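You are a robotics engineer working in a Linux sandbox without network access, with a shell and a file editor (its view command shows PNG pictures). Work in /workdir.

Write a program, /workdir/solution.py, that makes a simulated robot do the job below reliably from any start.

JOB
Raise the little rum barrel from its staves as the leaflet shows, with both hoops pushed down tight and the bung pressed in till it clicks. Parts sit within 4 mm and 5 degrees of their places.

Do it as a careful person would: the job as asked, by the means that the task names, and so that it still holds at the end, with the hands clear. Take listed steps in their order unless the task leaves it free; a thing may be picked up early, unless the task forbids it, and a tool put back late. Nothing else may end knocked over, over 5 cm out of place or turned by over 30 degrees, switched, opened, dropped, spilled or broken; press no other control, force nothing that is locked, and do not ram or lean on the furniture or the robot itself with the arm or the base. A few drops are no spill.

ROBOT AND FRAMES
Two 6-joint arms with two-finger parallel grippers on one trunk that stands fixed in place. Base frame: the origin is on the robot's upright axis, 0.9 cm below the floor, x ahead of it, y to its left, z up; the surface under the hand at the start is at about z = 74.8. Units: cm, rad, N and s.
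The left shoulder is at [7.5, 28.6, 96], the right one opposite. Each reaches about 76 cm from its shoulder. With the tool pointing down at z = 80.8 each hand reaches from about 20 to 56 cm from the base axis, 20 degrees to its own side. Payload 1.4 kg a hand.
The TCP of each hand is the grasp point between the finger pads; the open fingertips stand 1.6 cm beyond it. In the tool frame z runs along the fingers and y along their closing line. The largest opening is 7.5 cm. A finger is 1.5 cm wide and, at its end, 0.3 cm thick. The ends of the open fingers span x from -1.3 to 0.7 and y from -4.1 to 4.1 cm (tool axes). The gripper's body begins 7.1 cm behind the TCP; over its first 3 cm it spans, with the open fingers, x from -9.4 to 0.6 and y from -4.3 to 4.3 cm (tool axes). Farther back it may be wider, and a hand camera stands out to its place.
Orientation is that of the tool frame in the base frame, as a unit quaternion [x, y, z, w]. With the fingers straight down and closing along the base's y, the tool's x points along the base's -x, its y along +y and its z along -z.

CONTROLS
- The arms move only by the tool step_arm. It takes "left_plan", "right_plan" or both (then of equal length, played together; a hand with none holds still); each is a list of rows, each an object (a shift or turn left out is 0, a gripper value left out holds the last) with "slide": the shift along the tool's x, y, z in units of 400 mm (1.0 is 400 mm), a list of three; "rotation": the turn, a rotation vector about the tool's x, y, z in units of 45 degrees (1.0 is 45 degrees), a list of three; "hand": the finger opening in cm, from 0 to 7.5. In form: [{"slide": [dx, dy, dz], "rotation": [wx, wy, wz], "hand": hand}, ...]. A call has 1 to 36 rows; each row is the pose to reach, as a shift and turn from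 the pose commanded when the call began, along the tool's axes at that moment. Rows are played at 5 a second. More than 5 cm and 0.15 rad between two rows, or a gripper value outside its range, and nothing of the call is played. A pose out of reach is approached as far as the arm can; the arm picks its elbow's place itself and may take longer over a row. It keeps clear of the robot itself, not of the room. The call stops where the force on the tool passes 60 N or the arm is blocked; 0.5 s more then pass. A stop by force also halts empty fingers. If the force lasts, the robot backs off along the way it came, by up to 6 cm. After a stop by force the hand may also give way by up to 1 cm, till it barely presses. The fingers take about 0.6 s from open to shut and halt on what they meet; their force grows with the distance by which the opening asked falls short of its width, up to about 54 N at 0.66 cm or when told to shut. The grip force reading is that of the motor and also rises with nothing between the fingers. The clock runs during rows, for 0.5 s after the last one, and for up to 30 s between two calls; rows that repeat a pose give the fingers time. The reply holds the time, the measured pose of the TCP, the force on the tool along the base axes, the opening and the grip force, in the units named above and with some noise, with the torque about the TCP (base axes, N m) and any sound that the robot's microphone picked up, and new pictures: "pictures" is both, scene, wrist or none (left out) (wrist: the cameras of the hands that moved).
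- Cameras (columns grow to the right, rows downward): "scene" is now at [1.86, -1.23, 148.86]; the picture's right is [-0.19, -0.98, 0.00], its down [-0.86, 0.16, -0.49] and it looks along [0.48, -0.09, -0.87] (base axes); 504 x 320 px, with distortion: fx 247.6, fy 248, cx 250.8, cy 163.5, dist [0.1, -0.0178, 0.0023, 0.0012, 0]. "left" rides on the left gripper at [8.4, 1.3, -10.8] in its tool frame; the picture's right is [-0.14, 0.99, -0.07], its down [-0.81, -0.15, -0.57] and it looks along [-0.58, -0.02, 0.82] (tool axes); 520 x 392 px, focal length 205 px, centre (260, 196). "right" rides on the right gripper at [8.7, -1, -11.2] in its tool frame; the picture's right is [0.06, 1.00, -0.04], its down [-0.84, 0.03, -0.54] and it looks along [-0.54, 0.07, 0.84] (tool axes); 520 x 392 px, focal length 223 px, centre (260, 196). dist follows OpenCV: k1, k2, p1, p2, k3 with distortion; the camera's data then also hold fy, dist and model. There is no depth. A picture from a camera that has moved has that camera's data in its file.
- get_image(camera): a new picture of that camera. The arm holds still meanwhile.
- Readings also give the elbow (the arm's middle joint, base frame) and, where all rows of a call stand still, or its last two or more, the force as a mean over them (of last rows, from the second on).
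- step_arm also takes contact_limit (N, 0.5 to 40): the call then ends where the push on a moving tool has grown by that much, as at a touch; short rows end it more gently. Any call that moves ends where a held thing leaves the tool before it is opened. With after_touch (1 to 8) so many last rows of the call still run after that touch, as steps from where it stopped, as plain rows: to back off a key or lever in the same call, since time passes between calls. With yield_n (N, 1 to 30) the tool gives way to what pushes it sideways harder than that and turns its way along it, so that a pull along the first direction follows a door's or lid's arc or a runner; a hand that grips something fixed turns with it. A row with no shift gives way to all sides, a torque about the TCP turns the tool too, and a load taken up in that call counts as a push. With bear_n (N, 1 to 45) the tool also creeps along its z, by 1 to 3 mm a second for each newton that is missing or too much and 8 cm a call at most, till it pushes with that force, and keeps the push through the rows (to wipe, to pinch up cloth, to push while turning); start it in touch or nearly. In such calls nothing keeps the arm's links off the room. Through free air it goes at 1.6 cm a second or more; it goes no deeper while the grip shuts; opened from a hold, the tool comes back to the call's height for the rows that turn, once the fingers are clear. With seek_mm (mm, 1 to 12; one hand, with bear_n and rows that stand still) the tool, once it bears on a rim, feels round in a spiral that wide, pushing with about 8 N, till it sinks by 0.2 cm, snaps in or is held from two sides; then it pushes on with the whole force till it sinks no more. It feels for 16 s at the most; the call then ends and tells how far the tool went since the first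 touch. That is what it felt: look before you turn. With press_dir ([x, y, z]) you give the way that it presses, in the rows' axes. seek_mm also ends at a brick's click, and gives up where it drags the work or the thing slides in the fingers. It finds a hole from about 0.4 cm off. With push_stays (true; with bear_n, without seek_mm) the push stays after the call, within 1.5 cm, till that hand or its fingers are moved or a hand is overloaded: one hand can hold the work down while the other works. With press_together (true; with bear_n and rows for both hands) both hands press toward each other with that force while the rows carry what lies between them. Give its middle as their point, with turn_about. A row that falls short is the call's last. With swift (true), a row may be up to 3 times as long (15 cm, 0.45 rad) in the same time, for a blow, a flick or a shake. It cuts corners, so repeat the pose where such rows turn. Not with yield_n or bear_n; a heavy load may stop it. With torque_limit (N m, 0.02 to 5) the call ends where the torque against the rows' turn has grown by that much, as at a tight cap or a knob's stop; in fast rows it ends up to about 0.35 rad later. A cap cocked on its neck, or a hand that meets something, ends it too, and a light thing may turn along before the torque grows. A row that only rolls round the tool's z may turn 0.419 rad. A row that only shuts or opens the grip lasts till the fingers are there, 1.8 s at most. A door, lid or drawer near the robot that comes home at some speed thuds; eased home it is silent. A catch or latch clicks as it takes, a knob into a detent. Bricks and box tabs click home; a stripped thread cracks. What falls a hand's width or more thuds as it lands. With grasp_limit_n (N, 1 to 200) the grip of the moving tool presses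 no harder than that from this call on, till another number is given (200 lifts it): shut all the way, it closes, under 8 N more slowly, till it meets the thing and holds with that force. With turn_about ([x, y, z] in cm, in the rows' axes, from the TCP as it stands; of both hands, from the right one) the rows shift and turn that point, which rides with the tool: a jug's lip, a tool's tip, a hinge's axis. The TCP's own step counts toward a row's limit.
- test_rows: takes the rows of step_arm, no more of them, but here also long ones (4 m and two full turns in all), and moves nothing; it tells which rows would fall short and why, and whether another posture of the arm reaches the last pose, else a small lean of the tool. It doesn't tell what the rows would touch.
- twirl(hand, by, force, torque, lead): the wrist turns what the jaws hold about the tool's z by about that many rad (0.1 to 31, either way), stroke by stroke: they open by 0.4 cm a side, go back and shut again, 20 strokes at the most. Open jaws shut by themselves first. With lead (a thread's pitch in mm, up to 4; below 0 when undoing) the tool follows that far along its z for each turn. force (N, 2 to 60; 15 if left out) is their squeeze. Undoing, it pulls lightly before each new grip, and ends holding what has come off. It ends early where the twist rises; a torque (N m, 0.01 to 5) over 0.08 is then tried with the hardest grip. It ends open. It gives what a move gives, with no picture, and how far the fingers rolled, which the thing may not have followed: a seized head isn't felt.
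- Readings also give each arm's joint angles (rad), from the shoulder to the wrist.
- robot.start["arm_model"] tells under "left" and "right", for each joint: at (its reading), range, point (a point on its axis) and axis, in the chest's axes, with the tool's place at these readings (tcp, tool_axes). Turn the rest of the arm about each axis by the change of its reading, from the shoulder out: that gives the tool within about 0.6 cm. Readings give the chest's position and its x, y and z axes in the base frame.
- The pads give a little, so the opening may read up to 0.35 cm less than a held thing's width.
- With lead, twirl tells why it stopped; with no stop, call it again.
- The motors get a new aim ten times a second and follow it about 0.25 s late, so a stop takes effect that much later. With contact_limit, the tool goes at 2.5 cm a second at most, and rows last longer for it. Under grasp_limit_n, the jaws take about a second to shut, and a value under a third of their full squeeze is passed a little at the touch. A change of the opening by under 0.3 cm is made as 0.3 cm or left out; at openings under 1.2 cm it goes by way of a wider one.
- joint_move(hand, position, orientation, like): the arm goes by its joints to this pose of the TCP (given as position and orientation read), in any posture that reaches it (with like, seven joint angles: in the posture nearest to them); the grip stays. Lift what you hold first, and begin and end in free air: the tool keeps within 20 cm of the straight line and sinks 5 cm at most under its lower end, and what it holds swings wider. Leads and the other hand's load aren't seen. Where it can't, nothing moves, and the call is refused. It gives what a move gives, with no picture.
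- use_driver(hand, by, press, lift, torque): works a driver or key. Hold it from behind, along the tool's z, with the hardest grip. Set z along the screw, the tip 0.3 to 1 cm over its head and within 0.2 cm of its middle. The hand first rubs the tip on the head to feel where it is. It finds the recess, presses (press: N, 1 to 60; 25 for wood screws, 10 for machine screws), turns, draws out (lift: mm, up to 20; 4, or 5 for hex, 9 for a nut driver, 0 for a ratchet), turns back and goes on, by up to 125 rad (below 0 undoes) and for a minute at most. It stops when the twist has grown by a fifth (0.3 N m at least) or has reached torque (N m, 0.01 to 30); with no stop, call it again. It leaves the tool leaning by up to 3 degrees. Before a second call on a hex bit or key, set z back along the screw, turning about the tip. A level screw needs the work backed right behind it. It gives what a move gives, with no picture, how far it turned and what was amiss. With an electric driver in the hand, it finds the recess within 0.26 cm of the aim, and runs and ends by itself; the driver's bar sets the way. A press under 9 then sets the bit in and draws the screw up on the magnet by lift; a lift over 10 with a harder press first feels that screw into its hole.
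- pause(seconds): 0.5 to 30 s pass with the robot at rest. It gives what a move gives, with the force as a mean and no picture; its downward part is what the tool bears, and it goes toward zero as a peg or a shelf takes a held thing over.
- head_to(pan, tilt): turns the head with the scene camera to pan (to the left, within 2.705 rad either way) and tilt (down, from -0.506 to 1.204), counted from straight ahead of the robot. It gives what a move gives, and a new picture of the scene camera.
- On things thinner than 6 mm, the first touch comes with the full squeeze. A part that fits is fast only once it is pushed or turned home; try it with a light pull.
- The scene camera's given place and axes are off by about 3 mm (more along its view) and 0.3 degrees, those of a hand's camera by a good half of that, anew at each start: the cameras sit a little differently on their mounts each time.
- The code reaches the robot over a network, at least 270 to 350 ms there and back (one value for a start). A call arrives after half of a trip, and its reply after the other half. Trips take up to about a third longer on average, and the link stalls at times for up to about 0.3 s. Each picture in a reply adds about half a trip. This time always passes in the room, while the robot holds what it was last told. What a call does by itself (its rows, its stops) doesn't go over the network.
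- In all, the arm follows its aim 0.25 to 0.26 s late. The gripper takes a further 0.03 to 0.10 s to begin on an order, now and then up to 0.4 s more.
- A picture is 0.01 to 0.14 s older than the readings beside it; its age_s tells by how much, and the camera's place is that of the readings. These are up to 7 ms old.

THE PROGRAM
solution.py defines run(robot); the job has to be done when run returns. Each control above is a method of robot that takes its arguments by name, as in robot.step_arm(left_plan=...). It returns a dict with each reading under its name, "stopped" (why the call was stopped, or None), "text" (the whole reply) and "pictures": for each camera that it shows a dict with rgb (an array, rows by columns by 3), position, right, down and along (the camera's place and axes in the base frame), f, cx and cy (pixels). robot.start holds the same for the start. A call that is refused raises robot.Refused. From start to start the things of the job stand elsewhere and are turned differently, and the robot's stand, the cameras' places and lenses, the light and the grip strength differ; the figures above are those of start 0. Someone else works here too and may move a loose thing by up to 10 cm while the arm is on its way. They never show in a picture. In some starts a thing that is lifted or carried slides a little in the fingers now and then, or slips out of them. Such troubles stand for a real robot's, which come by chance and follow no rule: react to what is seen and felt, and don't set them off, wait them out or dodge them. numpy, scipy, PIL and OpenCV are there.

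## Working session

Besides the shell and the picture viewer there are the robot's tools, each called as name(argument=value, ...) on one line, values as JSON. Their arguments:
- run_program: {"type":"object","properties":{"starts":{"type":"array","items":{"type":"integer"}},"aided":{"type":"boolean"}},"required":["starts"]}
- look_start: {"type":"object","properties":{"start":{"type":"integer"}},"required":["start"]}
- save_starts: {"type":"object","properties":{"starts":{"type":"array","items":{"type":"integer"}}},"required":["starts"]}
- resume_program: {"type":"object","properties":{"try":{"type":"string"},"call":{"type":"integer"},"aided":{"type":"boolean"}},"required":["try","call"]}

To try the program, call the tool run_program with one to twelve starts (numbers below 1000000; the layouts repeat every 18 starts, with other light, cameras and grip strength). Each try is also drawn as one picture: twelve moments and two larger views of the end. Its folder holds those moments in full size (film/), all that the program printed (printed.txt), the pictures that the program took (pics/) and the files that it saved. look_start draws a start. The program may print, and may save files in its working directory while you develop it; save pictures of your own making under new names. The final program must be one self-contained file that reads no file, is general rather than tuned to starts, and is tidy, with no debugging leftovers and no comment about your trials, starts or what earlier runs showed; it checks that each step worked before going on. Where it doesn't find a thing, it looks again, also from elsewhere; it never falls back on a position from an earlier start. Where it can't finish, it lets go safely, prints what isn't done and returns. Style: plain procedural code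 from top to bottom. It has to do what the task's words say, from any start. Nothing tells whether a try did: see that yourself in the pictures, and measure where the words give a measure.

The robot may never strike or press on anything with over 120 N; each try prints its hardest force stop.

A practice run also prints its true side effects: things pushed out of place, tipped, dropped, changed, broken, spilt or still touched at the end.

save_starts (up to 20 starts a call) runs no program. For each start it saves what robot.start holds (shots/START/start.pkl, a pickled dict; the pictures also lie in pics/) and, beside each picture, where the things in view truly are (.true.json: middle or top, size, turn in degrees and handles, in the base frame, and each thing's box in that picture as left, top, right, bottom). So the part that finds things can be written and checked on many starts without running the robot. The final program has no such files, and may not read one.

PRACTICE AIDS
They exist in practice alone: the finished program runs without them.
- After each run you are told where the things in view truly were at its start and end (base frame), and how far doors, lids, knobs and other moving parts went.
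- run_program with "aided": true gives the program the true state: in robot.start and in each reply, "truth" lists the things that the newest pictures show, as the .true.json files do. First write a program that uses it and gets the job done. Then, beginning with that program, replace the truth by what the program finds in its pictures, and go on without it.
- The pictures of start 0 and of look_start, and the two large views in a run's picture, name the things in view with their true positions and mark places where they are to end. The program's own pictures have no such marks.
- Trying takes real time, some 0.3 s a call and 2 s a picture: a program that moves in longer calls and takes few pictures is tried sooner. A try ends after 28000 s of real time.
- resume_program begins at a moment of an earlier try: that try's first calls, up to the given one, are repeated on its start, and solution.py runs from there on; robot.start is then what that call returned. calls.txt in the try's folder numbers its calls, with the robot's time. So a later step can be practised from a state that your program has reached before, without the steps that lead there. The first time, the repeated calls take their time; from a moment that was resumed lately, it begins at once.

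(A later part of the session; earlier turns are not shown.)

View /workdir/runs/067_start190/film.png

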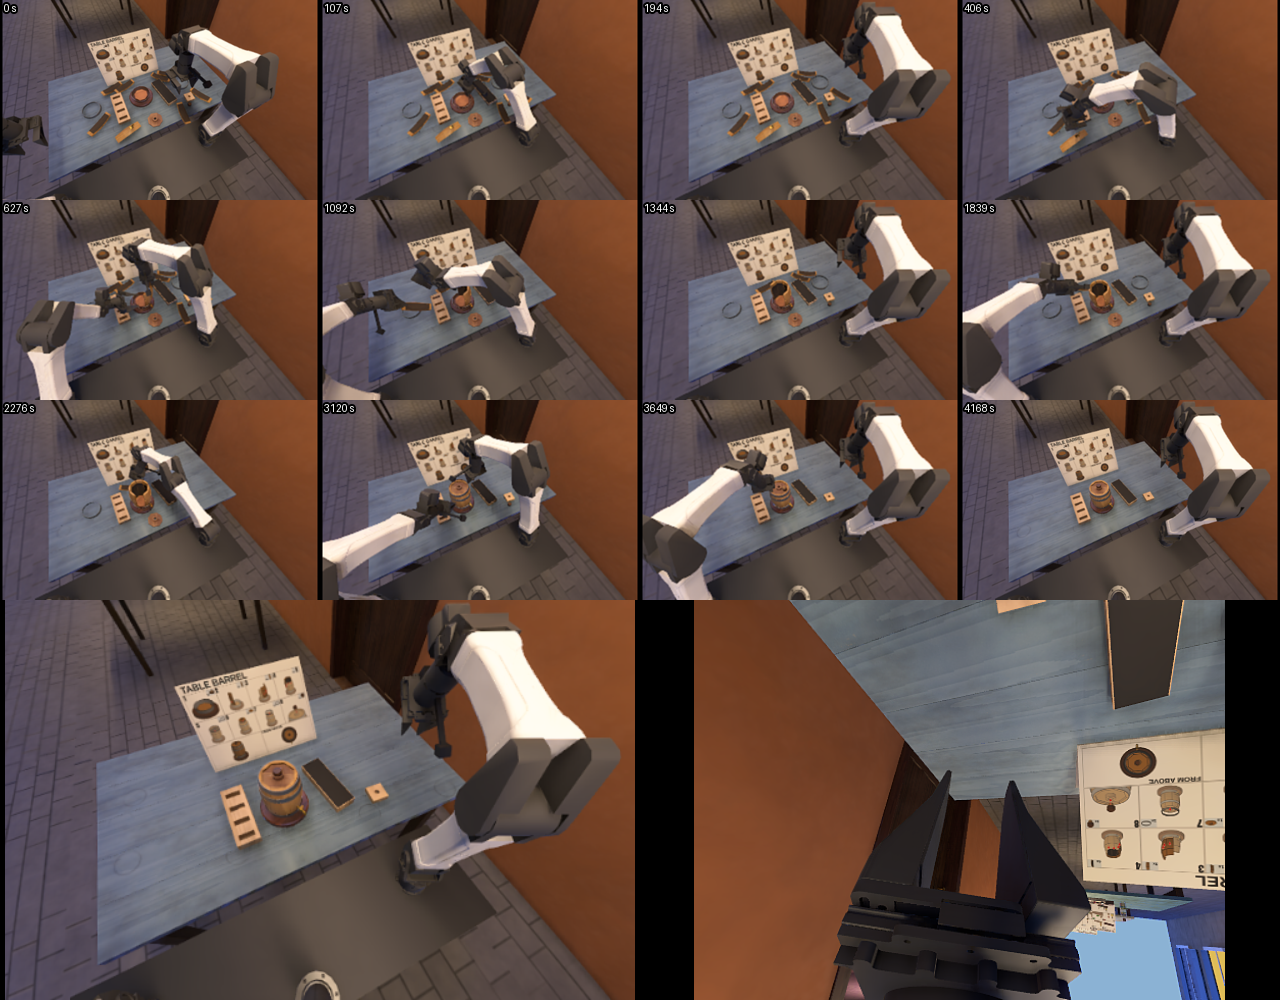

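```bash
cd /workdir; cat src/9_job.py
```

```text
# ---------------------------------------------------------------- the job

SURVEY = np.array([[0.89, -0.14, 1.63, 1.3, 1.6, 0.88], [-0.44, -0.21, 2.13, 1.01, 0.9, 1.86],
                   [-0.42, -0.06, 1.89, 1.3, 1.41, -0.33], [0.9, 0.15, 1.86, 0.75, 2.32, -1.83],
                   [0.64, 0.74, 0.84, 1.3, 1.79, -1.89], [0.05, 0.47, 1.28, 1.42, 1.98, -1.83],
                   [-0.31, 0.28, 1.4, 1.13, 1.53, -1.88], [-0.47, -0.24, 1.88, 0.93, 1.57, -1.68]])
MOST_TROUBLES = dict.fromkeys(SHAPES, 11) | {"head": 5}
BARREL_TOP = GROOVE_HEIGHT + 2 * STAVE_END
SEAT_HEIGHTS = {"wide hoop": 12.8, "head": 16.35, "small hoop": 16.39, "bung": 17.28}
PRESSED_AT = {"wide hoop": (6.35, 1.76), "head": (3.0, 0.78), "small hoop": (5.45, 1.48), "bung": (0, 2.8)}     # radius, height
STRIDES = {"wide hoop": 0.9, "small hoop": 0.45}      # how far a hoop that is barely on is pressed at a time
BUNG_FORCE = 48
FLEX = 0.03       # how far the fingertips give unknown to the motors, in cm per N
SPIRAL = spin(EZ, np.arange(19) * 1.1) @ shift(np.r_[np.linspace(0, 0.4, 18), 0]) @ spin(EZ, np.arange(19) * -1.1)


def get_bearings(w):
    views = []
    for hand in HANDS:
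        set_command(w, hand, tool_pose(hand, PARKED))
    for hand in HANDS:
        for q in [*SURVEY, PARKED]:
            if set_command(w, hand, tool_pose(hand, q)):
                views.append(picture(w, hand))
    calibrate(w, views)
    find_table(w, views)
    find_size(w, views)
    find_things(w, views, KINDS)
    take_stock(w, views)
    dev_look(w, views)  # DEV
    say("stock", " ".join("%s:%s" % (t["kind"][:4], "LOST" if t["T"] is None else "%d" % (100 * t["support"])) for t in w["things"]))  # DEV


def look_around(w):
    """Looks over the table from fresh places, also at where missing things last were."""
    views = []
    missing = [thing["was"][:3, 3] for thing in w["things"] if thing["T"] is None and "was" in thing]
    for hand in HANDS:
        if w["arms"][hand]["held"]:
            continue
        scene, tour = scene_for(w, hand, 0), list((SURVEY + w["dice"].normal(0, 0.04, SURVEY.shape)))
        for point in missing[:2]:
            q, cameras = viewpoints(w, hand, np.r_[point[:2], w["table"]], (34, 40), (0.9, 1.2))
            high = tool_pose(hand, q)[:, 2, 3] > w["table"] + 20
            tour += [first_clear(scene, q[high], cameras[high, :3, 3] @ way, 3) for way in (EX, -EX + EY, -EX - EY)]
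        for q in tour:
            if q is not None and clearance(scene, q)[0] > 2.5 and attempt(w, travel, hand, q, 0):
                views.append(picture(w, hand))
        park(w, hand)
    take_stock(w, views)
    for thing in w["things"]:
        thing["sought"] += 1
    dev_look(w, views)  # DEV
    say("stock", " ".join("%s:%s" % (t["kind"][:4], "LOST" if t["T"] is None else "%d" % (100 * t["support"])) for t in w["things"]))  # DEV
    if the(w, "foot")["T"] is None:
        raise RuntimeError("no foot was found")
    note_seats(w)


def site_costs(w, sites):
    """For each of these sites of the foot: how awkward its farthest slot and the barrel's top are for the hands."""
    grips = grips_for(w, "oak stave")
    tools = stave_seat(w, np.arange(0, 8, 0.5), 4.5, 1.5)[:, None] @ grips["T"][by_upper_end(grips) & (grips["slide"] == 0)]
    tools = shift(*sites.T, w["table"])[:, None, None] @ tools
    room = np.max([postures(w, hand, tools)[1] for hand in HANDS], (0, 3)).min(1)
    nearest = np.min([norm(sites - arm_root(hand)[:2]) for hand in HANDS], 0)
    return 1.2 / room.clip(0.01) + 0.1 * norm(sites - [38, 0]) + 0.55 * (sites[:, 0] - 43).clip(0) + 0.4 * (nearest - 46).clip(0)


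def press_flat(w, hand):
    """Presses the held foot flat on the table and slackens the grip by degrees, so that it can't drop when let go."""
    bear(w, hand, -8 * EZ, tool(w, hand))
    set_fingers(w, hand, 0, HALF_SQUEEZE)
    ease_off(w, hand)
    for squeeze in (8, 3):
        set_fingers(w, hand, 0, squeeze)


def slide_foot(w, site, turns):
    """Slides the foot by its band along the table to a site, and turns it by one of these angles on the way."""
    foot, grips, options = the(w, "foot"), grips_for(w, "foot"), []
    shares = np.linspace(0, 1, 8)
    ways = shift(*np.outer(site - foot["T"][:2, 3], shares))[:, None] @ foot["T"] @ spin(EZ, np.outer(shares, turns))
    for hand in HANDS:
        q, room = postures(w, hand, ways[:, None] @ grips["T"][:, None])
        room = room[1:].min(0) * (abs(np.diff(q, axis=0)).max((0, -1)) < 0.5)
        onward = np.where(room.max(1) > 0.03, 0.1 / room.max(1).clip(0.03), np.inf)
        scene = scene_for(w, hand, 1.5, [foot], alone=True)
        for stage in q[1::2, np.arange(len(room)), room.argmax(1)]:
            onward = with_air(scene, stage, onward, 0.3)
        costs, openings = taking_costs(w, hand, foot, grips, onward)
        options.append((costs.min(), hand, costs.argmin(), openings[costs.argmin()], room[costs.argmin()].argmax()))
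    cost, hand, number, opening, turn = min(options)
    say("slide foot", foot["T"][:2, 3], site, turns[turn], hand, cost)  # DEV
    if np.isinf(cost):
        free_up(w, foot, site)
        raise RuntimeError("no hand could slide the foot")
    approach(w, hand, foot, grips["T"][number], opening)
    close_on(w, hand, foot, grips, number)
    try:
        glide(w, hand, *ways[:, turn] @ inverse(w["arms"][hand]["grip"]), step=0.4)
        steer(w, hand, {"T": pose()}, ways[-1, turn], [hand], 0.7, 2, 2)
    finally:
        if holder(w, foot):
            attempt(w, press_flat, hand)
            let_go(w, hand, 1.5)
    look(w, hand, reaches=(12, 7, 4, 2))
    park(w, hand)
    confirm(w, foot)


def place_foot(w):
    """Stands the foot where the hands reach all round it, with nothing lying on it."""
    foot, sites = the(w, "foot"), np.transpose(grid(np.arange(30, 50.1, 1.0), np.arange(-16, 16.1, 1.0)))
    awkward = site_costs(w, sites) + 99 * (inside_table(w, sites) < 10)
    for _ in range(10):
        others, here = known(w, foot), foot["T"][:2, 3]
        gaps = np.array([plan_of(w, [other]).query(np.linspace(here, sites, 6))[0] - 8.3 * w["size"] for other in others])
        on_it = gaps[:, 0, 0] < [-1.8 if hull(w, other)[:, 2].max() < w["table"] + 3.5 else -0.3 for other in others]
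        met = (gaps[:, -1] < 0.7) | (gaps.min(1) < np.minimum(gaps[:, 0] - 0.15, 0.4))
        bother = np.array([1.5 + 3 * upright(other, other["T"]) if other["kind"] in PARTS else 99 for other in others])
        costs = awkward + bother @ met + 0.2 * (2.5 - gaps[:, -1]).clip(0, 1.8).sum(0)
        moving = costs.min() < site_costs(w, here[None])[0] - 1.3
        site = sites[costs.argmin()] if moving else here
        in_way = [other for other, hit in zip(others, on_it | moving & met[:, costs.argmin()]) if hit and other["kind"] in PARTS]
        say("site", site, [t["kind"] for t in in_way])  # DEV
        if in_way:
            move_part(w, in_way, site)
        elif moving:
            slide_foot(w, site, np.linspace(-0.9, 0.9, 7))
        else:
            return
    raise RuntimeError("no room for the foot")


def move_part(w, things, site):
    """Lays the handiest of these parts aside. Where it can't be taken yet, does one thing toward that."""
    thing = min(things, key=lambda thing: len(burden(w, thing)) * 99 + min(ease_of_taking(w, thing), 50))
    if at_hand(w, thing):
        set_down(w, thing, free_places(w, thing, site))
    elif not free_up(w, thing, site):
        raise RuntimeError("no way to get at the %s" % thing["kind"])


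def gather_parts(w):
    """Brings nearer the parts that no hand could take with the barrel standing in the way."""
    while w["gathered"] < 6:
        foot = the(w, "foot")["T"]
        barrel = [{"kind": "tap stave", "T": foot @ stave_seat(w, slot, out=0.5)} for slot in range(8)]
        later = w | {"things": w["things"] + barrel}
        hard = [thing for thing in loose(w, *PARTS) if ease_of_taking(later, thing, neighbours(w, thing)) > 9]
        if not hard:
            return
        w["gathered"] += 1
        move_part(w, hard, foot[:2, 3])


def band_view(w, slot):
    """A low, close picture of the foot's band at this slot, if a hand can take one."""
    frame = the(w, "foot")["T"] @ spin(EZ, slot * EIGHTH) @ shift(6 * w["size"], 0, 3.5 * w["size"])
    point, options = frame[:3, 3], []
    for hand in HANDS:
        scene = scene_for(w, hand, 0, alone=True)
        q, cameras = viewpoints(w, hand, point, (13, 15, 18, 22), (0.2, 0.35, 0.5, 0.65))
        sight = cameras[:, :3, 3] - point
        cost = norm(sight) / 15 - 3 * unit(sight) @ frame[:3, 0] + w["dice"].uniform(0, 0.2, len(q))
        cost += sum(np.isfinite(scene["points"].query(point + far * unit(sight), distance_upper_bound=0.8)[0])
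                    for far in range(3, 13))
        best = first_clear(scene, q, cost, 2)
        if best is not None:
            options.append((cost[norm(q - best).argmin()], hand, best))
    cost, hand, q = min(options, key=lambda option: option[0], default=(np.inf, None, None))
    say("band view", slot, cost, hand)  # DEV
    if cost > 0.5:
        return []
    park(w, OTHER[hand])
    travel(w, hand, q, 0)
    views = look(w, hand, reaches=(12, 7, 4, 2))
    confirm(w, the(w, "foot"))
    return views


def rivet_scores(w, view):
    """For each half degree round the foot: how clearly the view shows two bright dots side by side on its band."""
    bearing, z = np.meshgrid(np.radians(np.arange(0, 360, 0.5)), np.arange(3.1, 4.3, 0.05))
    radius, foot = np.interp(z, [GROOVE_HEIGHT, BAND_HEIGHT], [5.72, 6.29]), the(w, "foot")["T"]
    points = w["size"] * np.stack([radius * np.cos(bearing), radius * np.sin(bearing), z], -1)
    ahead = apply(inverse(view["T"]) @ foot @ spin(EZ, -yaw_of(foot)), points)
    spots = pixels(view, ahead)
    depth, _ = first_hits(view, faces_in_view(w, view, known(w)), spots[::7].reshape(-1, 2))
    seen = (depth.reshape(4, -1) > ahead[::7, :, 2] - 0.4).all(0) & sample(view["clear"], spots).all(0)
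    band = gaussian_filter(tones(sample(view["smooth"], spots))[..., 0], 1.5, mode=("nearest", "wrap"))
    around = [np.roll(band, np.round(7 * way[:2]).astype(int), (0, 1)) for way in spin(EZ, np.arange(8) * EIGHTH)[:, 0]]
    dots = (band - np.sort(around, 0)[-3])[7:-7]
    pairs = np.minimum(np.roll(dots, 7, 1), np.roll(dots, -8, 1)).max(0) * minimum_filter1d(seen, 45, mode="wrap")
    return np.clip(pairs - 0.02, 0, 0.2)


def find_rivets(w):
    """Counts the foot's slots from the one over the rivets of its band. Where they can't be seen, turns the foot."""
    foot, scores = the(w, "foot"), np.zeros(720)
    for slot in range(8):
        for view in band_view(w, slot) if scores.max() < 0.14 else ():
            scores += gaussian_filter(rivet_scores(w, view), 2, mode="wrap")
    say("rivets", scores.max() * 100, 100 * np.roll(scores, 30 - scores.argmax())[60:].max())  # DEV
    if scores.max() < 0.015 + 2 * np.roll(scores, 30 - scores.argmax())[60:].max():
        if not burden(w, foot):
            slide_foot(w, foot["T"][:2, 3], [1.3, 1.6, 1.9])
        raise RuntimeError("the foot's rivets were not to be seen")
    foot["T"] = foot["T"] @ spin(EZ, np.radians(scores.argmax() / 2) - yaw_of(foot["T"]))
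    say("rivets off by", [(t['yaw'] - 90 - np.degrees(yaw_of(foot["T"])) + 180) % 360 - 180 for t in DEV["truth"] if t["name"] == "barrel foot"])  # DEV
    foot["seat"] = "foot"
    note_seats(w)


def ready_foot(w):
    lay_aside(w)
    place_foot(w)
    gather_parts(w)
    find_rivets(w)


def note_seats(w):
    """Notes which staves stand in which slots of the foot. A foot that was lost takes its turn from the tap stave in it."""
    foot = the(w, "foot")
    for thing in sorted(known(w), key=lambda thing: thing["kind"] != "tap stave"):
        if upright(thing, thing["T"]) and not holder(w, thing) and not hooped(w, thing):
            marks = w["size"] * LEADING_POINTS[thing["kind"]]
            leading = thing["kind"] == "tap stave" and foot["seat"] is None
            x, y = (inverse(foot["T"]) @ thing["T"])[:2, 3]
            seats = foot["T"] @ stave_seat(w, np.array([np.arctan2(y, x) / EIGHTH]) if leading else np.arange(8))
            miss = norm(apply(seats, marks) - apply(thing["T"], marks)).max(1)
            thing["seat"] = int(miss.argmin()) if miss.min() < 0.65 and thing["T"][2, 2] > 0.97 else None
            if leading and thing["seat"] == 0:
                foot.update(T=foot["T"] @ spin(EZ, np.arctan2(y, x)), seat="foot")


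def stave_seat(w, slot, height=0.0, out=0.0, lean=0.0, aside=0.0):
    """In the foot's frame: a stave in its slot, or with its lower end so far from there."""
    heel = w["size"] * np.array([-1.1, 0, -STAVE_END])
    return (spin(EZ, slot * EIGHTH) @ shift(w["size"] * STAVE_RADIUS + heel[0] + out, aside, w["size"] * GROOVE_HEIGHT + height)
            @ spin(EY, lean) @ shift(*-heel))


def take_posts(w, hand, first, last, point, facing, opening=None):
    """Takes a hand to the first of the poses that it is to work in, and the other to watch the point; all in the foot's frame."""
    foot = the(w, "foot")
    working = joints_for(hand, foot["T"] @ np.array([first, last]))
    park(w, OTHER[hand])
    travel(w, hand, working[0], opening)
    watch(w, OTHER[hand], apply(foot["T"], point), working, foot["T"][:3, :3] @ facing)
    views = look(w, *HANDS, reaches=(12, 7, 4, 2))
    confirm(w, foot)
    return views


def bring(w, things, places, point, facing=0 * EX):
    """Holds one of these like things over one of these places in the foot's frame. Gives hand, thing and place."""
    hand, number = fetch(w, things, the(w, "foot")["T"] @ places)
    thing, in_hand = w["arms"][hand]["held"], w["arms"][hand]["grip"]
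    first, last = np.array([hovering(thing, places[number]), places[number]]) @ inverse(in_hand)
    views = take_posts(w, hand, first, last, point, facing)
    if thing["support"] < 0.7:
        views = relocate(w, thing, slipped(w, thing), *HANDS)
    confirm(w, thing)
    if study_staves(w, views, [thing]):
        raise RuntimeError("the stave in hand is the wrong one or the wrong way round")
    snap(w, "over")  # DEV
    return hand, thing, places[number]


def raise_stave(w, slot):
    foot, seat = the(w, "foot"), stave_seat(w, slot)
    things = loose(w, STAVES[slot == 0])
    astray = [thing for thing in things if norm(thing["T"][:2, 3] - foot["T"][:2, 3]) < 8 or holder(w, thing)]
    hand, thing, _ = bring(w, astray or things, seat[None], apply(seat, -3 * EZ), seat[:3, 0])
    steer(w, hand, foot, stave_seat(w, slot, 3.6, 1.0, 0.04), HANDS, 0.2)
    steer(w, hand, foot, stave_seat(w, slot, 3.3, 0.25, 0.04), HANDS, 0.12)
    for out in (0.13, 0.3, 0.5, 0.7):      # the band guides it past the edge of the foot's middle
        steer(w, hand, foot, stave_seat(w, slot, 1.7, out, 0.03), HANDS, out)
        steer(w, hand, foot, stave_seat(w, slot, 0.7, out, 0.02), HANDS, 0.1 + out, 2, 1.2)
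        steer(w, hand, foot, stave_seat(w, slot, -0.2, out / 2 - 0.1, 0.01), HANDS, 0.2 + out, 2, 2)
< truncated lines 285-328 >
...spots = the(w, "foot")["T"] @ seat_of(w, "head", height, bearing) @ shift(radius * w["size"])
    return (spots[:, None] @ np.array([pose(), UPENDED, *lying])).reshape(-1, 4, 4)


def find_on_barrel(w, thing):
    """Finds a part that may have sunk or tilted on its way down to its place."""
    relocate(w, thing, [thing["T"], *on_the_way_down(w, thing["kind"], off_seat(w, thing)[0], thing["T"])], *HANDS)
    confirm(w, thing, 0.45 if thing["kind"] in HOOPS else 0.35)


def plan_press(w, thing, pressed, berth):
    """The hand and its pose, in the foot's frame, for pressing a part where it stands high, away from the sides just pressed.
    Near the staves' tops the fingers keep further out by the berth. On the bung they stand as square as they can."""
    foot, (radius, height) = the(w, "foot")["T"], w["size"] * np.array(PRESSED_AT[thing["kind"]])
    bearing, lean, slant, yaw = grid(np.arange(0, 6.2, 0.26), [-0.1, 0, 0.1, 0.2], np.arange(-0.45, 0.5, 0.15),
                                     np.arange(-0.9, 1, 0.3))
    out = spin(EZ, bearing)[:, :3, 0]
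    now = inverse(foot) @ thing["T"]
    spots = now[:3, 3] + height * now[:3, 2] + radius * (out - np.outer(out @ now[:3, 2], now[:3, 2]))
    spots += out * np.interp(w["size"] * BARREL_TOP - spots[:, 2:], [0.8, 2.3], [berth, 0])
    turns = spin(EZ, bearing) @ spin(EY, np.pi + lean) @ spin(EX, slant) @ spin(EZ, yaw)
    tools = shift(*spots.T) @ turns @ shift(0, 0, -FINGERTIP)
    used = sum(weight * out @ side for weight, side in zip((0.6, 0.4), pressed[::-1]))
    own = 3 * abs(lean - 0.03) + 4 * slant ** 2 + 0.7 * yaw ** 2 + (used - 5 * spots[:, 2]) / (np.ptp(spots[:, 2]) + 0.4)
    if thing["kind"] == "bung":
        own = abs(tools[:, 2, :2]) @ [30, 10] + w["dice"].uniform(0, len(pressed), len(tools))
        tools = tools @ shift(*np.clip(tools[:, 2, :2] * [3, 1], -0.5, 0.5).T)
    options = []
    for hand in HANDS:
        costs, q = reach_costs(w, hand, 0.06, *(foot @ shift(0, 0, up) @ tools for up in (0, -1.5, 3)))
        costs = with_air(scene_for(w, hand, 0, [thing], alone=True), q, costs + own, -0.6)
        options.append((costs.min(), hand, tools[costs.argmin()], out[costs.argmin()]))
    cost, *plan = min(options, key=lambda option: option[0])
    if np.isinf(cost):
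        raise RuntimeError("no hand can press on the %s" % thing["kind"])
    return plan


def press(w, thing, force, pressed, berth=0.0, enough=-0.7):
    """Presses a part down with the shut fingertips, and notes the side. Gives how far short of its place the tips stayed.
    It ends early when that is down to enough."""
    foot = the(w, "foot")
    hand, place, side = plan_press(w, thing, pressed, berth)
    say("press", thing["kind"], hand, foot["T"][:3, :3] @ side, (foot["T"] @ place)[:3, 2], berth)  # DEV
    pressed.append(side)
    take_posts(w, hand, shift(*3.5 * EZ + 1.2 * side) @ place, place, place[:3, 3] * [0.5, 0.5, 1] - 2 * EZ, side, 0)
    steer(w, hand, foot, shift(*1.8 * EZ + 0.5 * side) @ place, HANDS, 0.25, 2)
    steer(w, hand, foot, shift(0, 0, 0.7) @ place, HANDS, 0.15, 3, 1)
    glide(w, hand, foot["T"] @ shift(0, 0, -0.3) @ place, step=0.3)
    for push in (2, 4, 6, 9, *range(force % 6 + 12, force + 1, 6)):
        push_down(w, hand, foot["T"] @ place, push)
        tip = apply(inverse(foot["T"] @ seat_of(w, thing["kind"])) @ tool(w, hand), FINGERTIP * EZ)
        short = tip[2] - w["size"] * PRESSED_AT[thing["kind"]][1] + FLEX * push
        say("  tip", push, norm(tip[:2]), short)  # DEV
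        if short < enough or w["clicked"] and thing["kind"] == "bung":
            break
    ease_off(w, hand)
    glide(w, hand, shift(0, 0, 4) @ tool(w, hand))
    find_on_barrel(w, thing)
    return short


def high_side(w, thing):
    """How far the highest side of a hoop or of the head is above its place."""
    rise, _, tilt = off_seat(w, thing)
    return rise + tilt * PRESSED_AT[thing["kind"]][0]


def riding(w, hoop):
    """Whether a side of the hoop rests on the staves' tops."""
    return high_side(w, hoop) > w["size"] * (BARREL_TOP - SEAT_HEIGHTS[hoop["kind"]]) - 0.15


def fit_hoop(w, kind):
    """Lays a hoop over the staves and drives it down, side after side."""
    foot, thing, pressed, berth = the(w, "foot"), the(w, kind), [], 0.35 * (kind == "wide hoop")
    if holder(w, thing) or off_seat(w, thing)[1] > 1.5 or riding(w, thing) and at_hand(w, thing):
        places = shift(0, 0, w["size"] * BARREL_TOP - 0.5) @ spin(EZ, np.arange(0, 6.2, 0.26))
        hand, _, place = bring(w, [thing], places, BARREL_TOP * EZ)
        for height, within in ((1.6, 0.3), (0.8, 0.12), (0.3, 0.3), (0, 0.4)):
            steer(w, hand, foot, shift(0, 0, height) @ place, HANDS, within, 3)
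        for push in (4, 8, 12) if kind == "small hoop" else ():
            if high_side(w, thing) > 1.0:      # any deeper, the inner finger would be wedged against the staves
                work_in(w, hand, -push * EZ, *place @ SPIRAL[:None if riding(w, thing) else 1])
        let_go(w, hand)
        find_on_barrel(w, thing)
        snap(w, "laid on")  # DEV
    while len(pressed) < 3 or high_side(w, thing) > 0.3:
        if len(pressed) >= (3 if riding(w, thing) else 12):
            raise RuntimeError("the %s would not go down" % kind)
        before = high_side(w, thing)
        barely_on = before > 2 * STRIDES[kind]      # a full press would cock it, or wedge the fingers against a stave
        short = press(w, thing, 25 if len(pressed) < 5 else 38, pressed, berth, before - STRIDES[kind] if barely_on else -0.7)
        if high_side(w, thing) > max(before - 0.4, 1.5):
            berth += 0.15 if short > 2.8 else -0.1
        snap(w, "pressed")  # DEV
    thing["seat"] = kind


def work_in(w, hand, push, *places):
    """Moves what the hand holds over these places while it pushes so, all in the foot's frame, and looks."""
    foot = the(w, "foot")["T"]
    bear(w, hand, foot[:3, :3] @ push, *foot @ places @ inverse(w["arms"][hand]["grip"]))
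    check_hold(w, hand)
    look(w, *HANDS)
    w["arms"][hand]["held"]["kind"] in STAVES or off_seat(w, w["arms"][hand]["held"])  # DEV


def fit_head(w):
    """Dips one edge of the head between the staves, slides it home against them, and levels it onto their ledge."""
    foot, thing, pressed = the(w, "foot"), the(w, "head"), []
    if holder(w, thing) or abs(off_seat(w, thing)[0]) > 0.9 or high_side(w, thing) > 1.2:
        hand, _, seat = bring(w, [thing], seat_of(w, "head", 0, np.arange(8) * EIGHTH), BARREL_TOP * EZ)
        steer(w, hand, foot, seat @ shift(-0.6, 0, 2.7) @ spin(EY, HEAD_DIP), HANDS, 0.15, 3)
        steer(w, hand, foot, seat @ shift(-0.6, 0, 1.9) @ spin(EY, HEAD_DIP), HANDS, 0.25, 2)
        work_in(w, hand, -3 * EZ, seat @ shift(-0.6) @ spin(EY, HEAD_DIP))
        wiggle = shift(0, 0.3 * np.array([0, 1, -1, 1, -1, 0])) @ spin(EZ, 0.04 * np.array([0, 1, 1, -1, -1, 0]))
        for side_push, tilt in [*zip(*grid([1.0, 1.7, 2.4], [HEAD_DIP, 0.12])), (0.35, 0.05), (0, 0)]:
            if side_push <= 1 or off_seat(w, thing)[0] > 0.8:      # harder only while its other edge rests on the staves' tops
                work_in(w, hand, side_push * seat[:3, 0] - 4 * EZ, *seat @ shift(2 * tilt) @ wiggle @ spin(EY, tilt))
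        for push in (6, 9, 12):
            if off_seat(w, thing)[0] > 0.3:
                work_in(w, hand, -push * EZ, *seat @ SPIRAL)
        work_in(w, hand, -EZ, seat)
        let_go(w, hand)
        find_on_barrel(w, thing)
    for _ in range(3):
        rise, aside, tilt = off_seat(w, thing)
        if rise + 4 * tilt < 0.35 and aside < 0.5:
            thing["seat"] = "head"
            return
        press(w, thing, 15, pressed)
    raise RuntimeError("the head would not go in")


def insert_bung(w):
    """Feels the bung into the head's hole, and pushes it in till it stands there."""
    foot, thing = the(w, "foot"), the(w, "bung")
    hand, _, seat = bring(w, [thing], seat_of(w, "bung", 1.0, np.arange(0, 6.2, 0.26)), BARREL_TOP * EZ)
    for height, within in ((1.4, 0.2), (0.6, 0.08), (0.2, 0.2)):
        seat[:2, 3] = apply(inverse(foot["T"]) @ the(w, "head")["T"], 2.2 * EZ)[:2]
        steer(w, hand, foot, shift(0, 0, height) @ seat, HANDS, within, 3)
    w["clicked"] = False
    for push in (3, 4, 6, 8):
        work_in(w, hand, -push * EZ, *seat @ SPIRAL[:1 if push == 3 else None])
        if off_seat(w, thing)[0] < 1.2 * w["size"] and norm((inverse(foot["T"] @ seat) @ thing["T"])[:2, 3]) < 0.25:
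            break
    else:
        raise RuntimeError("the bung did not find its hole")
    snap(w, "bung in")  # DEV
    for push in (9, 13):
        work_in(w, hand, -push * EZ, seat)
    let_go(w, hand)
    find_on_barrel(w, thing)
    snap(w, "bung stands")  # DEV


def drive_bung(w):
    """Grips the standing bung high on its cap, with the wrist right above it, sets it straight and pushes till it clicks."""
    foot, thing, options = the(w, "foot"), the(w, "bung"), []
    grips = grip_family(np.tile(2.6 * w["size"] * EZ, (24, 1)), spin(EZ, np.arange(24) * np.pi / 24) @ END_FOR_END,
                        np.arange(-0.6, 0.65, 0.06), [0.65], 2.52 * w["size"])
    now = inverse(foot["T"]) @ thing["T"]
    straight = shift(*apply(now, EZ) - EZ) @ spin(EZ, yaw_of(now))
    for hand in HANDS:
        costs, q = reach_costs(w, hand, 0.03, *(foot["T"] @ T @ grips["T"] for T in (straight, now, shift(0, 0, 2.4) @ now)))
        leads = np.array([strain(w, hand, posture, -BUNG_FORCE * EZ) for posture in q])
        centres, radii = arm_balls(hand, q + leads, 3)
        costs += 20 * norm(leads[:, 3:]) + 10 * (-joint_room(q + leads)).clip(0)
        costs += 0.3 * (radii - body_gaps(centres)).max(1, initial=0)
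        options.append((costs.min(), hand, costs.argmin()))
    cost, hand, number = min(options)
    say("drive", options, (foot["T"] @ straight @ grips["T"][number])[:3, 2])  # DEV
    if np.isinf(cost):
        return
    grip = grips["T"][number]
    take_posts(w, hand, shift(0, 0, 2.4) @ now @ grip, now @ grip, BARREL_TOP * EZ, 0 * EX, 3.8)
    steer(w, hand, thing, shift(0, 0, 1.5) @ grip, HANDS, 0.25, 2)
    steer(w, hand, thing, grip, HANDS, 0.12, 3)
    close_on(w, hand, thing, grips, number)
    place = foot["T"] @ straight @ inverse(w["arms"][hand]["grip"])
    for push in range(BUNG_FORCE % 5, BUNG_FORCE + 1, 5):
        if w["clicked"] or not attempt(w, push_down, hand, place, push):
            break
        dev_bung(w, hand)  # DEV
    if not holder(w, thing):
        raise RuntimeError("the bung got out of the grip")
    let_go(w, hand, 1.0)
    find_on_barrel(w, thing)


def bung_home(w):
    return w["clicked"] and off_seat(w, the(w, "bung"))[0] < 0.45


def fit_bung(w):
    """Sets the bung in and pushes it home: in a grip and, where that slides on it, with the fingertips on its top."""
    thing, pressed = the(w, "bung"), []
    if holder(w, thing) or max(off_seat(w, thing) / np.array([1.5, 0.5, 0.25])) > 1:
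        insert_bung(w)
    for number in range(5):
        if bung_home(w):
            break
        if number < 2 or off_seat(w, thing)[2] > 0.15:
            drive_bung(w)
        else:
            press(w, thing, BUNG_FORCE, pressed)
    if not bung_home(w):
        raise RuntimeError("the bung did not click home")
    thing["seat"] = "bung"


def withdraw(w, hand):
    """Backs the hand off the straight way that gives it the most air, and parks it."""
    if w["arms"][hand]["push"].any():
        ease_off(w, hand)
    scene, start = scene_for(w, hand), tool(w, hand)
    if clearance(scene, joints(w, hand))[0] < 1:
        ways = unit(np.array([EZ, -start[:3, 2], EZ - start[:3, 2], EZ - EX]))
        q = joints_for(hand, shift(*np.transpose(np.arange(1, 6)[:, None, None] * ways)) @ start)
        q = q.clip(JOINT_LOW + scene["misread"], JOINT_HIGH + scene["misread"])
        follow(w, hand, q[clearance(scene, q).reshape(len(ways), -1).clip(max=1).sum(1).argmax()])
    park(w, hand)


def lay_aside(w, keep=(), anyhow=False):
    """Empties the hands of all but these things; anyhow, as they hang in the fingers."""
    for arm in w["arms"].values():
        if arm["held"] and not any(arm["held"] is thing for thing in keep):
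            turn = (spin(EY, np.pi - 0.5) @ arm["grip"])[:3, :3] if anyhow else None
            set_down(w, arm["held"], free_places(w, arm["held"], site_of(w), turn))


def recover(w, kind, troubles):
    """Before a step that needs such a part: clears the hands away, and looks for what is missing or may have moved."""
    for hand in sorted(HANDS, key=lambda hand: bool(w["arms"][hand]["held"])):
        withdraw(w, hand)
    if troubles % 3 == 0 < troubles:
        lay_aside(w, (), troubles > 3)
    unsought = any(thing["T"] is None and thing["sought"] < 2 for thing in w["things"])
    if unsought or troubles % 2 == 0 < troubles or the(w, "foot")["T"] is None or not loose(w, kind):
        look_around(w)
    if not loose(w, kind) and steps_left(w)[0][1] == kind:
        raise RuntimeError("no %s was found" % kind)


def steps_left(w):
    """The steps still to do, in the leaflet's order: what each is called, the part that it needs, and how it is done."""
    steps = {"foot": ("foot", "foot", ready_foot)}
    steps |= {slot: ("stave %d" % (slot + 1), STAVES[slot == 0], raise_stave, slot) for slot in range(8)}
    for kind, *how in (("wide hoop", fit_hoop, "wide hoop"), ("head", fit_head),
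                       ("small hoop", fit_hoop, "small hoop"), ("bung", fit_bung)):
        steps[kind] = (kind, kind, *how)
    return [step for seat, step in steps.items() if not any(thing["seat"] == seat for thing in w["things"])]


def attempt(w, step, *details):
    """Tells whether the step went through without a trouble."""
    try:
        step(w, *details)
    except Exception as trouble:
        say(traceback.format_exc()) if not isinstance(trouble, RuntimeError) else 0  # DEV
        say("TROUBLE", trouble, traceback.format_exc().count("File"), [l.split()[-1] for l in traceback.format_exc().split("\n") if "File" in l])  # DEV
        print("Trouble:", trouble)
        return False
    return True


def build(w):
    """Does the steps in their order. A step that runs into trouble is begun anew from what is then seen."""
    troubles = 0
    for _ in range(80):
        if not steps_left(w) or troubles > MOST_TROUBLES[steps_left(w)[0][1]]:
            return
        name, kind, *how = steps_left(w)[0]
        snap(w, "step " + name)  # DEV
        done = attempt(w, recover, kind, troubles) and steps_left(w)[0][0] == name and attempt(w, *how)
        troubles = 0 if done else troubles + 1


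def run(robot):
    w = new_world(robot)
    if any(attempt(w, get_bearings) for _ in range(3)):
        build(w)
        any(attempt(w, lay_aside, (), number > 0) for number in range(4))
        for hand in HANDS * 2:
            attempt(w, withdraw, hand)
    if steps_left(w):
        print("Not done:", ", ".join(step[0] for step in steps_left(w)))
```

```bash
cd /workdir; ls runs/067_start190/pics | grep png | sort -n | tail -14; cat /tmp/last.py; cat dev/pv.py; cat dev/pr.py; cat dev/cr.py; grep -n -i "click" runs/067_start190/calls.txt | head
```

```text
2132_left.png
2133_right.png
2137_left.png
2138_right.png
2145_left.png
2146_right.png
2148_left.png
2149_right.png
2151_left.png
2152_right.png
2154_left.png
2155_right.png
2169_left.png
2170_right.png
import glob,cv2,numpy as np,sys
ims=[]
for d in sorted(glob.glob('/workdir/runs/%s_start*'%sys.argv[1])):
    F=sorted(glob.glob(d+'/pics/*t.png'),key=lambda f:int(f.split('/')[-1].split('_')[0]))
    for f in F[-2:]:
        im=cv2.resize(cv2.imread(f),None,fx=.5,fy=.5,interpolation=cv2.INTER_AREA); cv2.putText(im,d[-3:]+' '+f.split('/')[-1][:-4],(3,15),0,.5,(0,255,255),2); ims.append(im)
while len(ims)%6: ims.append(0*ims[0])
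cv2.imwrite('/workdir/pics/m.png',np.vstack([np.hstack(ims[k:k+6]) for k in range(0,len(ims),6)]))
"""pv.py run cols scale from to [step] [hand] : sheet of the program's own pictures"""
import sys,glob,cv2,numpy as np
D=glob.glob('/workdir/runs/0%s_start%s'%tuple(sys.argv[1].split('_')))[0]
cols,sc=int(sys.argv[2]),float(sys.argv[3])
fs=sorted(glob.glob(D+'/pics/*t.png'),key=lambda f:int(f.split('/')[-1].split('_')[0]))
num=lambda f:int(f.split('/')[-1].split('_')[0])
if ',' in sys.argv[4]:
    want=[int(x) for x in sys.argv[4].split(',') if x]; fs=[min(fs,key=lambda f:abs(num(f)-k)) for k in want]
else:
    fs=[f for f in fs if int(sys.argv[4])<=num(f)<=int(sys.argv[5]) and (len(sys.argv)<8 or '_'+sys.argv[7] in f.split('/')[-1])][::int(sys.argv[6]) if len(sys.argv)>6 else 1]
ims=[]
for f in fs:
    im=cv2.resize(cv2.imread(f),None,fx=sc,fy=sc,interpolation=cv2.INTER_AREA if sc<1 else cv2.INTER_CUBIC)
    cv2.putText(im,f.split('/')[-1][:-4],(3,14),0,0.5,(0,255,255),1); ims.append(im)
h,w=ims[0].shape[:2]; M=np.zeros((h*((len(ims)+cols-1)//cols),w*cols,3),np.uint8)
for k,i in enumerate(ims): M[h*(k//cols):h*(k//cols+1),w*(k%cols):w*(k%cols+1)]=i
cv2.imwrite('/workdir/pics/m.png',M); print(len(ims),M.shape)
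exec(open('/workdir/dev/ld.py').read())
import json,copy
def _num(f): return int(f.split('/')[-1].split('_')[0])
def pr_views(w,run,lo,hi,op=0,park=True):
    V=[]
    for f in sorted(glob.glob('/workdir/runs/0%s_start%s/pics/*t.json'%tuple(run.split('_'))),key=_num):
        if not lo<=_num(f)<=hi: continue
        h=f[:-5].split('_')[-1]; p=json.load(open(f)); p['rgb']=cv2.imread(f[:-4]+'png')[...,::-1]
        w['arms'][h]['opening']=op[h] if isinstance(op,dict) else op
        if park: w['arms'][OTHER[h]]['read']=PARKED.copy()
        note_readings(w,dict(text='',pictures={h:p})); V.append(new_view(w,h,p)|{'call':_num(f)})
    return V
def pr_world(run):
    c='/tmp/pr%s.pkl'%run
    if not os.path.exists(c):
        D='/workdir/runs/0%s_start%s/'%tuple(run.split('_')); st=dict(text='',pictures={})
        if os.path.exists(D+'start.pkl'): st=pickle.load(open(D+'start.pkl','rb'))[0]
        else: st=pickle.load(open('/workdir/shots/%s/start.pkl'%run.split('_')[1],'rb'))
        w=new_world(types.SimpleNamespace(start=st)); w['dbg']=[]; w['robot']=None
        V=pr_views(w,run,1,50,7.5)[:18]; calibrate(w,V); find_table(w,V); find_size(w,V); find_things(w,V,KINDS); take_stock(w,V)
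        pickle.dump((w,V),open(c,'wb'))
    return pickle.load(open(c,'rb'))
def pr_barrel(w,V,x,y,yaw,upto=('wide hoop','head','small hoop')):
    F=shift(x,y,w['table'])@spin(EZ,np.radians(yaw-90)); sp=[.01]*3+[.2]*3
    put(w,the(w,'foot'),F,sp); the(w,'foot')['seat']='foot'
    for k,t in enumerate(sorted([t for t in w['things'] if t['kind'] in STAVES],key=lambda t:t['kind']!='tap stave')): put(w,t,F@stave_seat(w,k),sp); t['seat']=k
    for k in upto: put(w,the(w,k),F@seat_of(w,k),sp); the(w,k)['seat']=k
    fit_world(w,V,(8,4,2),PLAY,60)
def wload(f):
    w,V=pickle.load(open(f,'rb')); w.setdefault('missed',[])
    for t in w['things']: t.setdefault('tries',0)
    return w,V
"""cr.py size_cm px cols run:x,y,z:from:to[:step] ... : crops round a place, by the cameras' read poses"""
import sys,glob,json,cv2,numpy as np
cm,px,C=float(sys.argv[1]),int(sys.argv[2]),int(sys.argv[3]); ims=[]
num=lambda f:int(f.split('/')[-1].split('_')[0])
for a in sys.argv[4:]:
    run,p,lo,hi,*st=a.split(':'); p=np.array(p.split(','),float); got=[]
    for f in sorted(glob.glob('/workdir/runs/0%s_start%s/pics/*t.json'%tuple(run.split('_'))),key=num):
        if not int(lo)<=num(f)<=int(hi): continue
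        J=json.load(open(f)); c=np.array([J['right'],J['down'],J['along']])@(p-J['position'])
        u,v=c[:2]/c[2]*J['f']+[260,196]
        if c[2]<3 or c[2]>42 or not(10<u<510 and 10<v<380) or (v>230 and 130<u<400): continue
        n=int(cm*J['f']/c[2]); im=cv2.resize(cv2.getRectSubPix(cv2.imread(f[:-4]+'png'),(n,n),(u,v)),(px,px),interpolation=cv2.INTER_CUBIC)
        im=(255*(im/255.)**0.8).astype(np.uint8); cv2.putText(im,run[3:]+' '+f.split('/')[-1][:-5],(1,10),0,0.38,(0,0,255),1); got.append(im)
    ims+=got[::int(st[0]) if st else 1]
M=np.zeros((px*((len(ims)+C-1)//C),px*C,3),np.uint8)
for k,i in enumerate(ims): M[px*(k//C):px*(k//C+1),px*(k%C):px*(k%C+1)]=i
cv2.imwrite('/workdir/pics/m.png',M); print(len(ims))
```

save_starts(starts=[183,188,190])

```text
shots/183: start.pkl, pics/000_scene.true.json, pics/000_right.true.json, pics/000_left.true.json
shots/188: start.pkl, pics/000_scene.true.json, pics/000_right.true.json, pics/000_left.true.json
shots/190: start.pkl, pics/000_scene.true.json, pics/000_right.true.json, pics/000_left.true.json
```

```bash
cd /workdir; python dev/pv.py 67_190 2 1.5 2154,2155,2169,2170; cp pics/m.png pics/m190.png; cat runs/067_start183/printed.txt | uniq -c | head -70; echo; cat runs/067_start188/printed.txt | uniq -c
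```

```text
4 (1176, 1560, 3)
      1 Trouble: the right arm was stopped: stopped in row 1 (right hand): the force on the tool passed its limit at 60 N (the readings are from after the stop); the commanded pose is now the measured one
      1 Trouble: the foot is not where it was thought to be
      2 Trouble: the tap stave is not where it was thought to be
      1 Trouble: the oak stave is not where it was thought to be
      1 Trouble: the oak stave does not stand in its slot
      1 Trouble: no tap stave was found
      3 Trouble: the oak stave does not stand in its slot
     11 Trouble: no hand could take the oak stave as it lay
      1 Trouble: the oak stave slipped out of the left hand
      1 Trouble: the oak stave is not where it was thought to be
      1 Trouble: the oak stave does not stand in its slot
      2 Trouble: no hand could take the oak stave as it lay
      1 Trouble: the oak stave does not stand in its slot
      1 Trouble: no hand could take the oak stave as it lay
      1 Trouble: the oak stave is not where it was thought to be
      3 Trouble: no hand could take the oak stave as it lay
      1 Not done: stave 5, stave 6, stave 7, stave 8, wide hoop, head, small hoop, bung

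      1 Trouble: the left hand missed its grip on the oak stave
      4 Trouble: no way to get at the bung
     12 Trouble: no hand could take the bung as it lay
      1 Not done: bung
```

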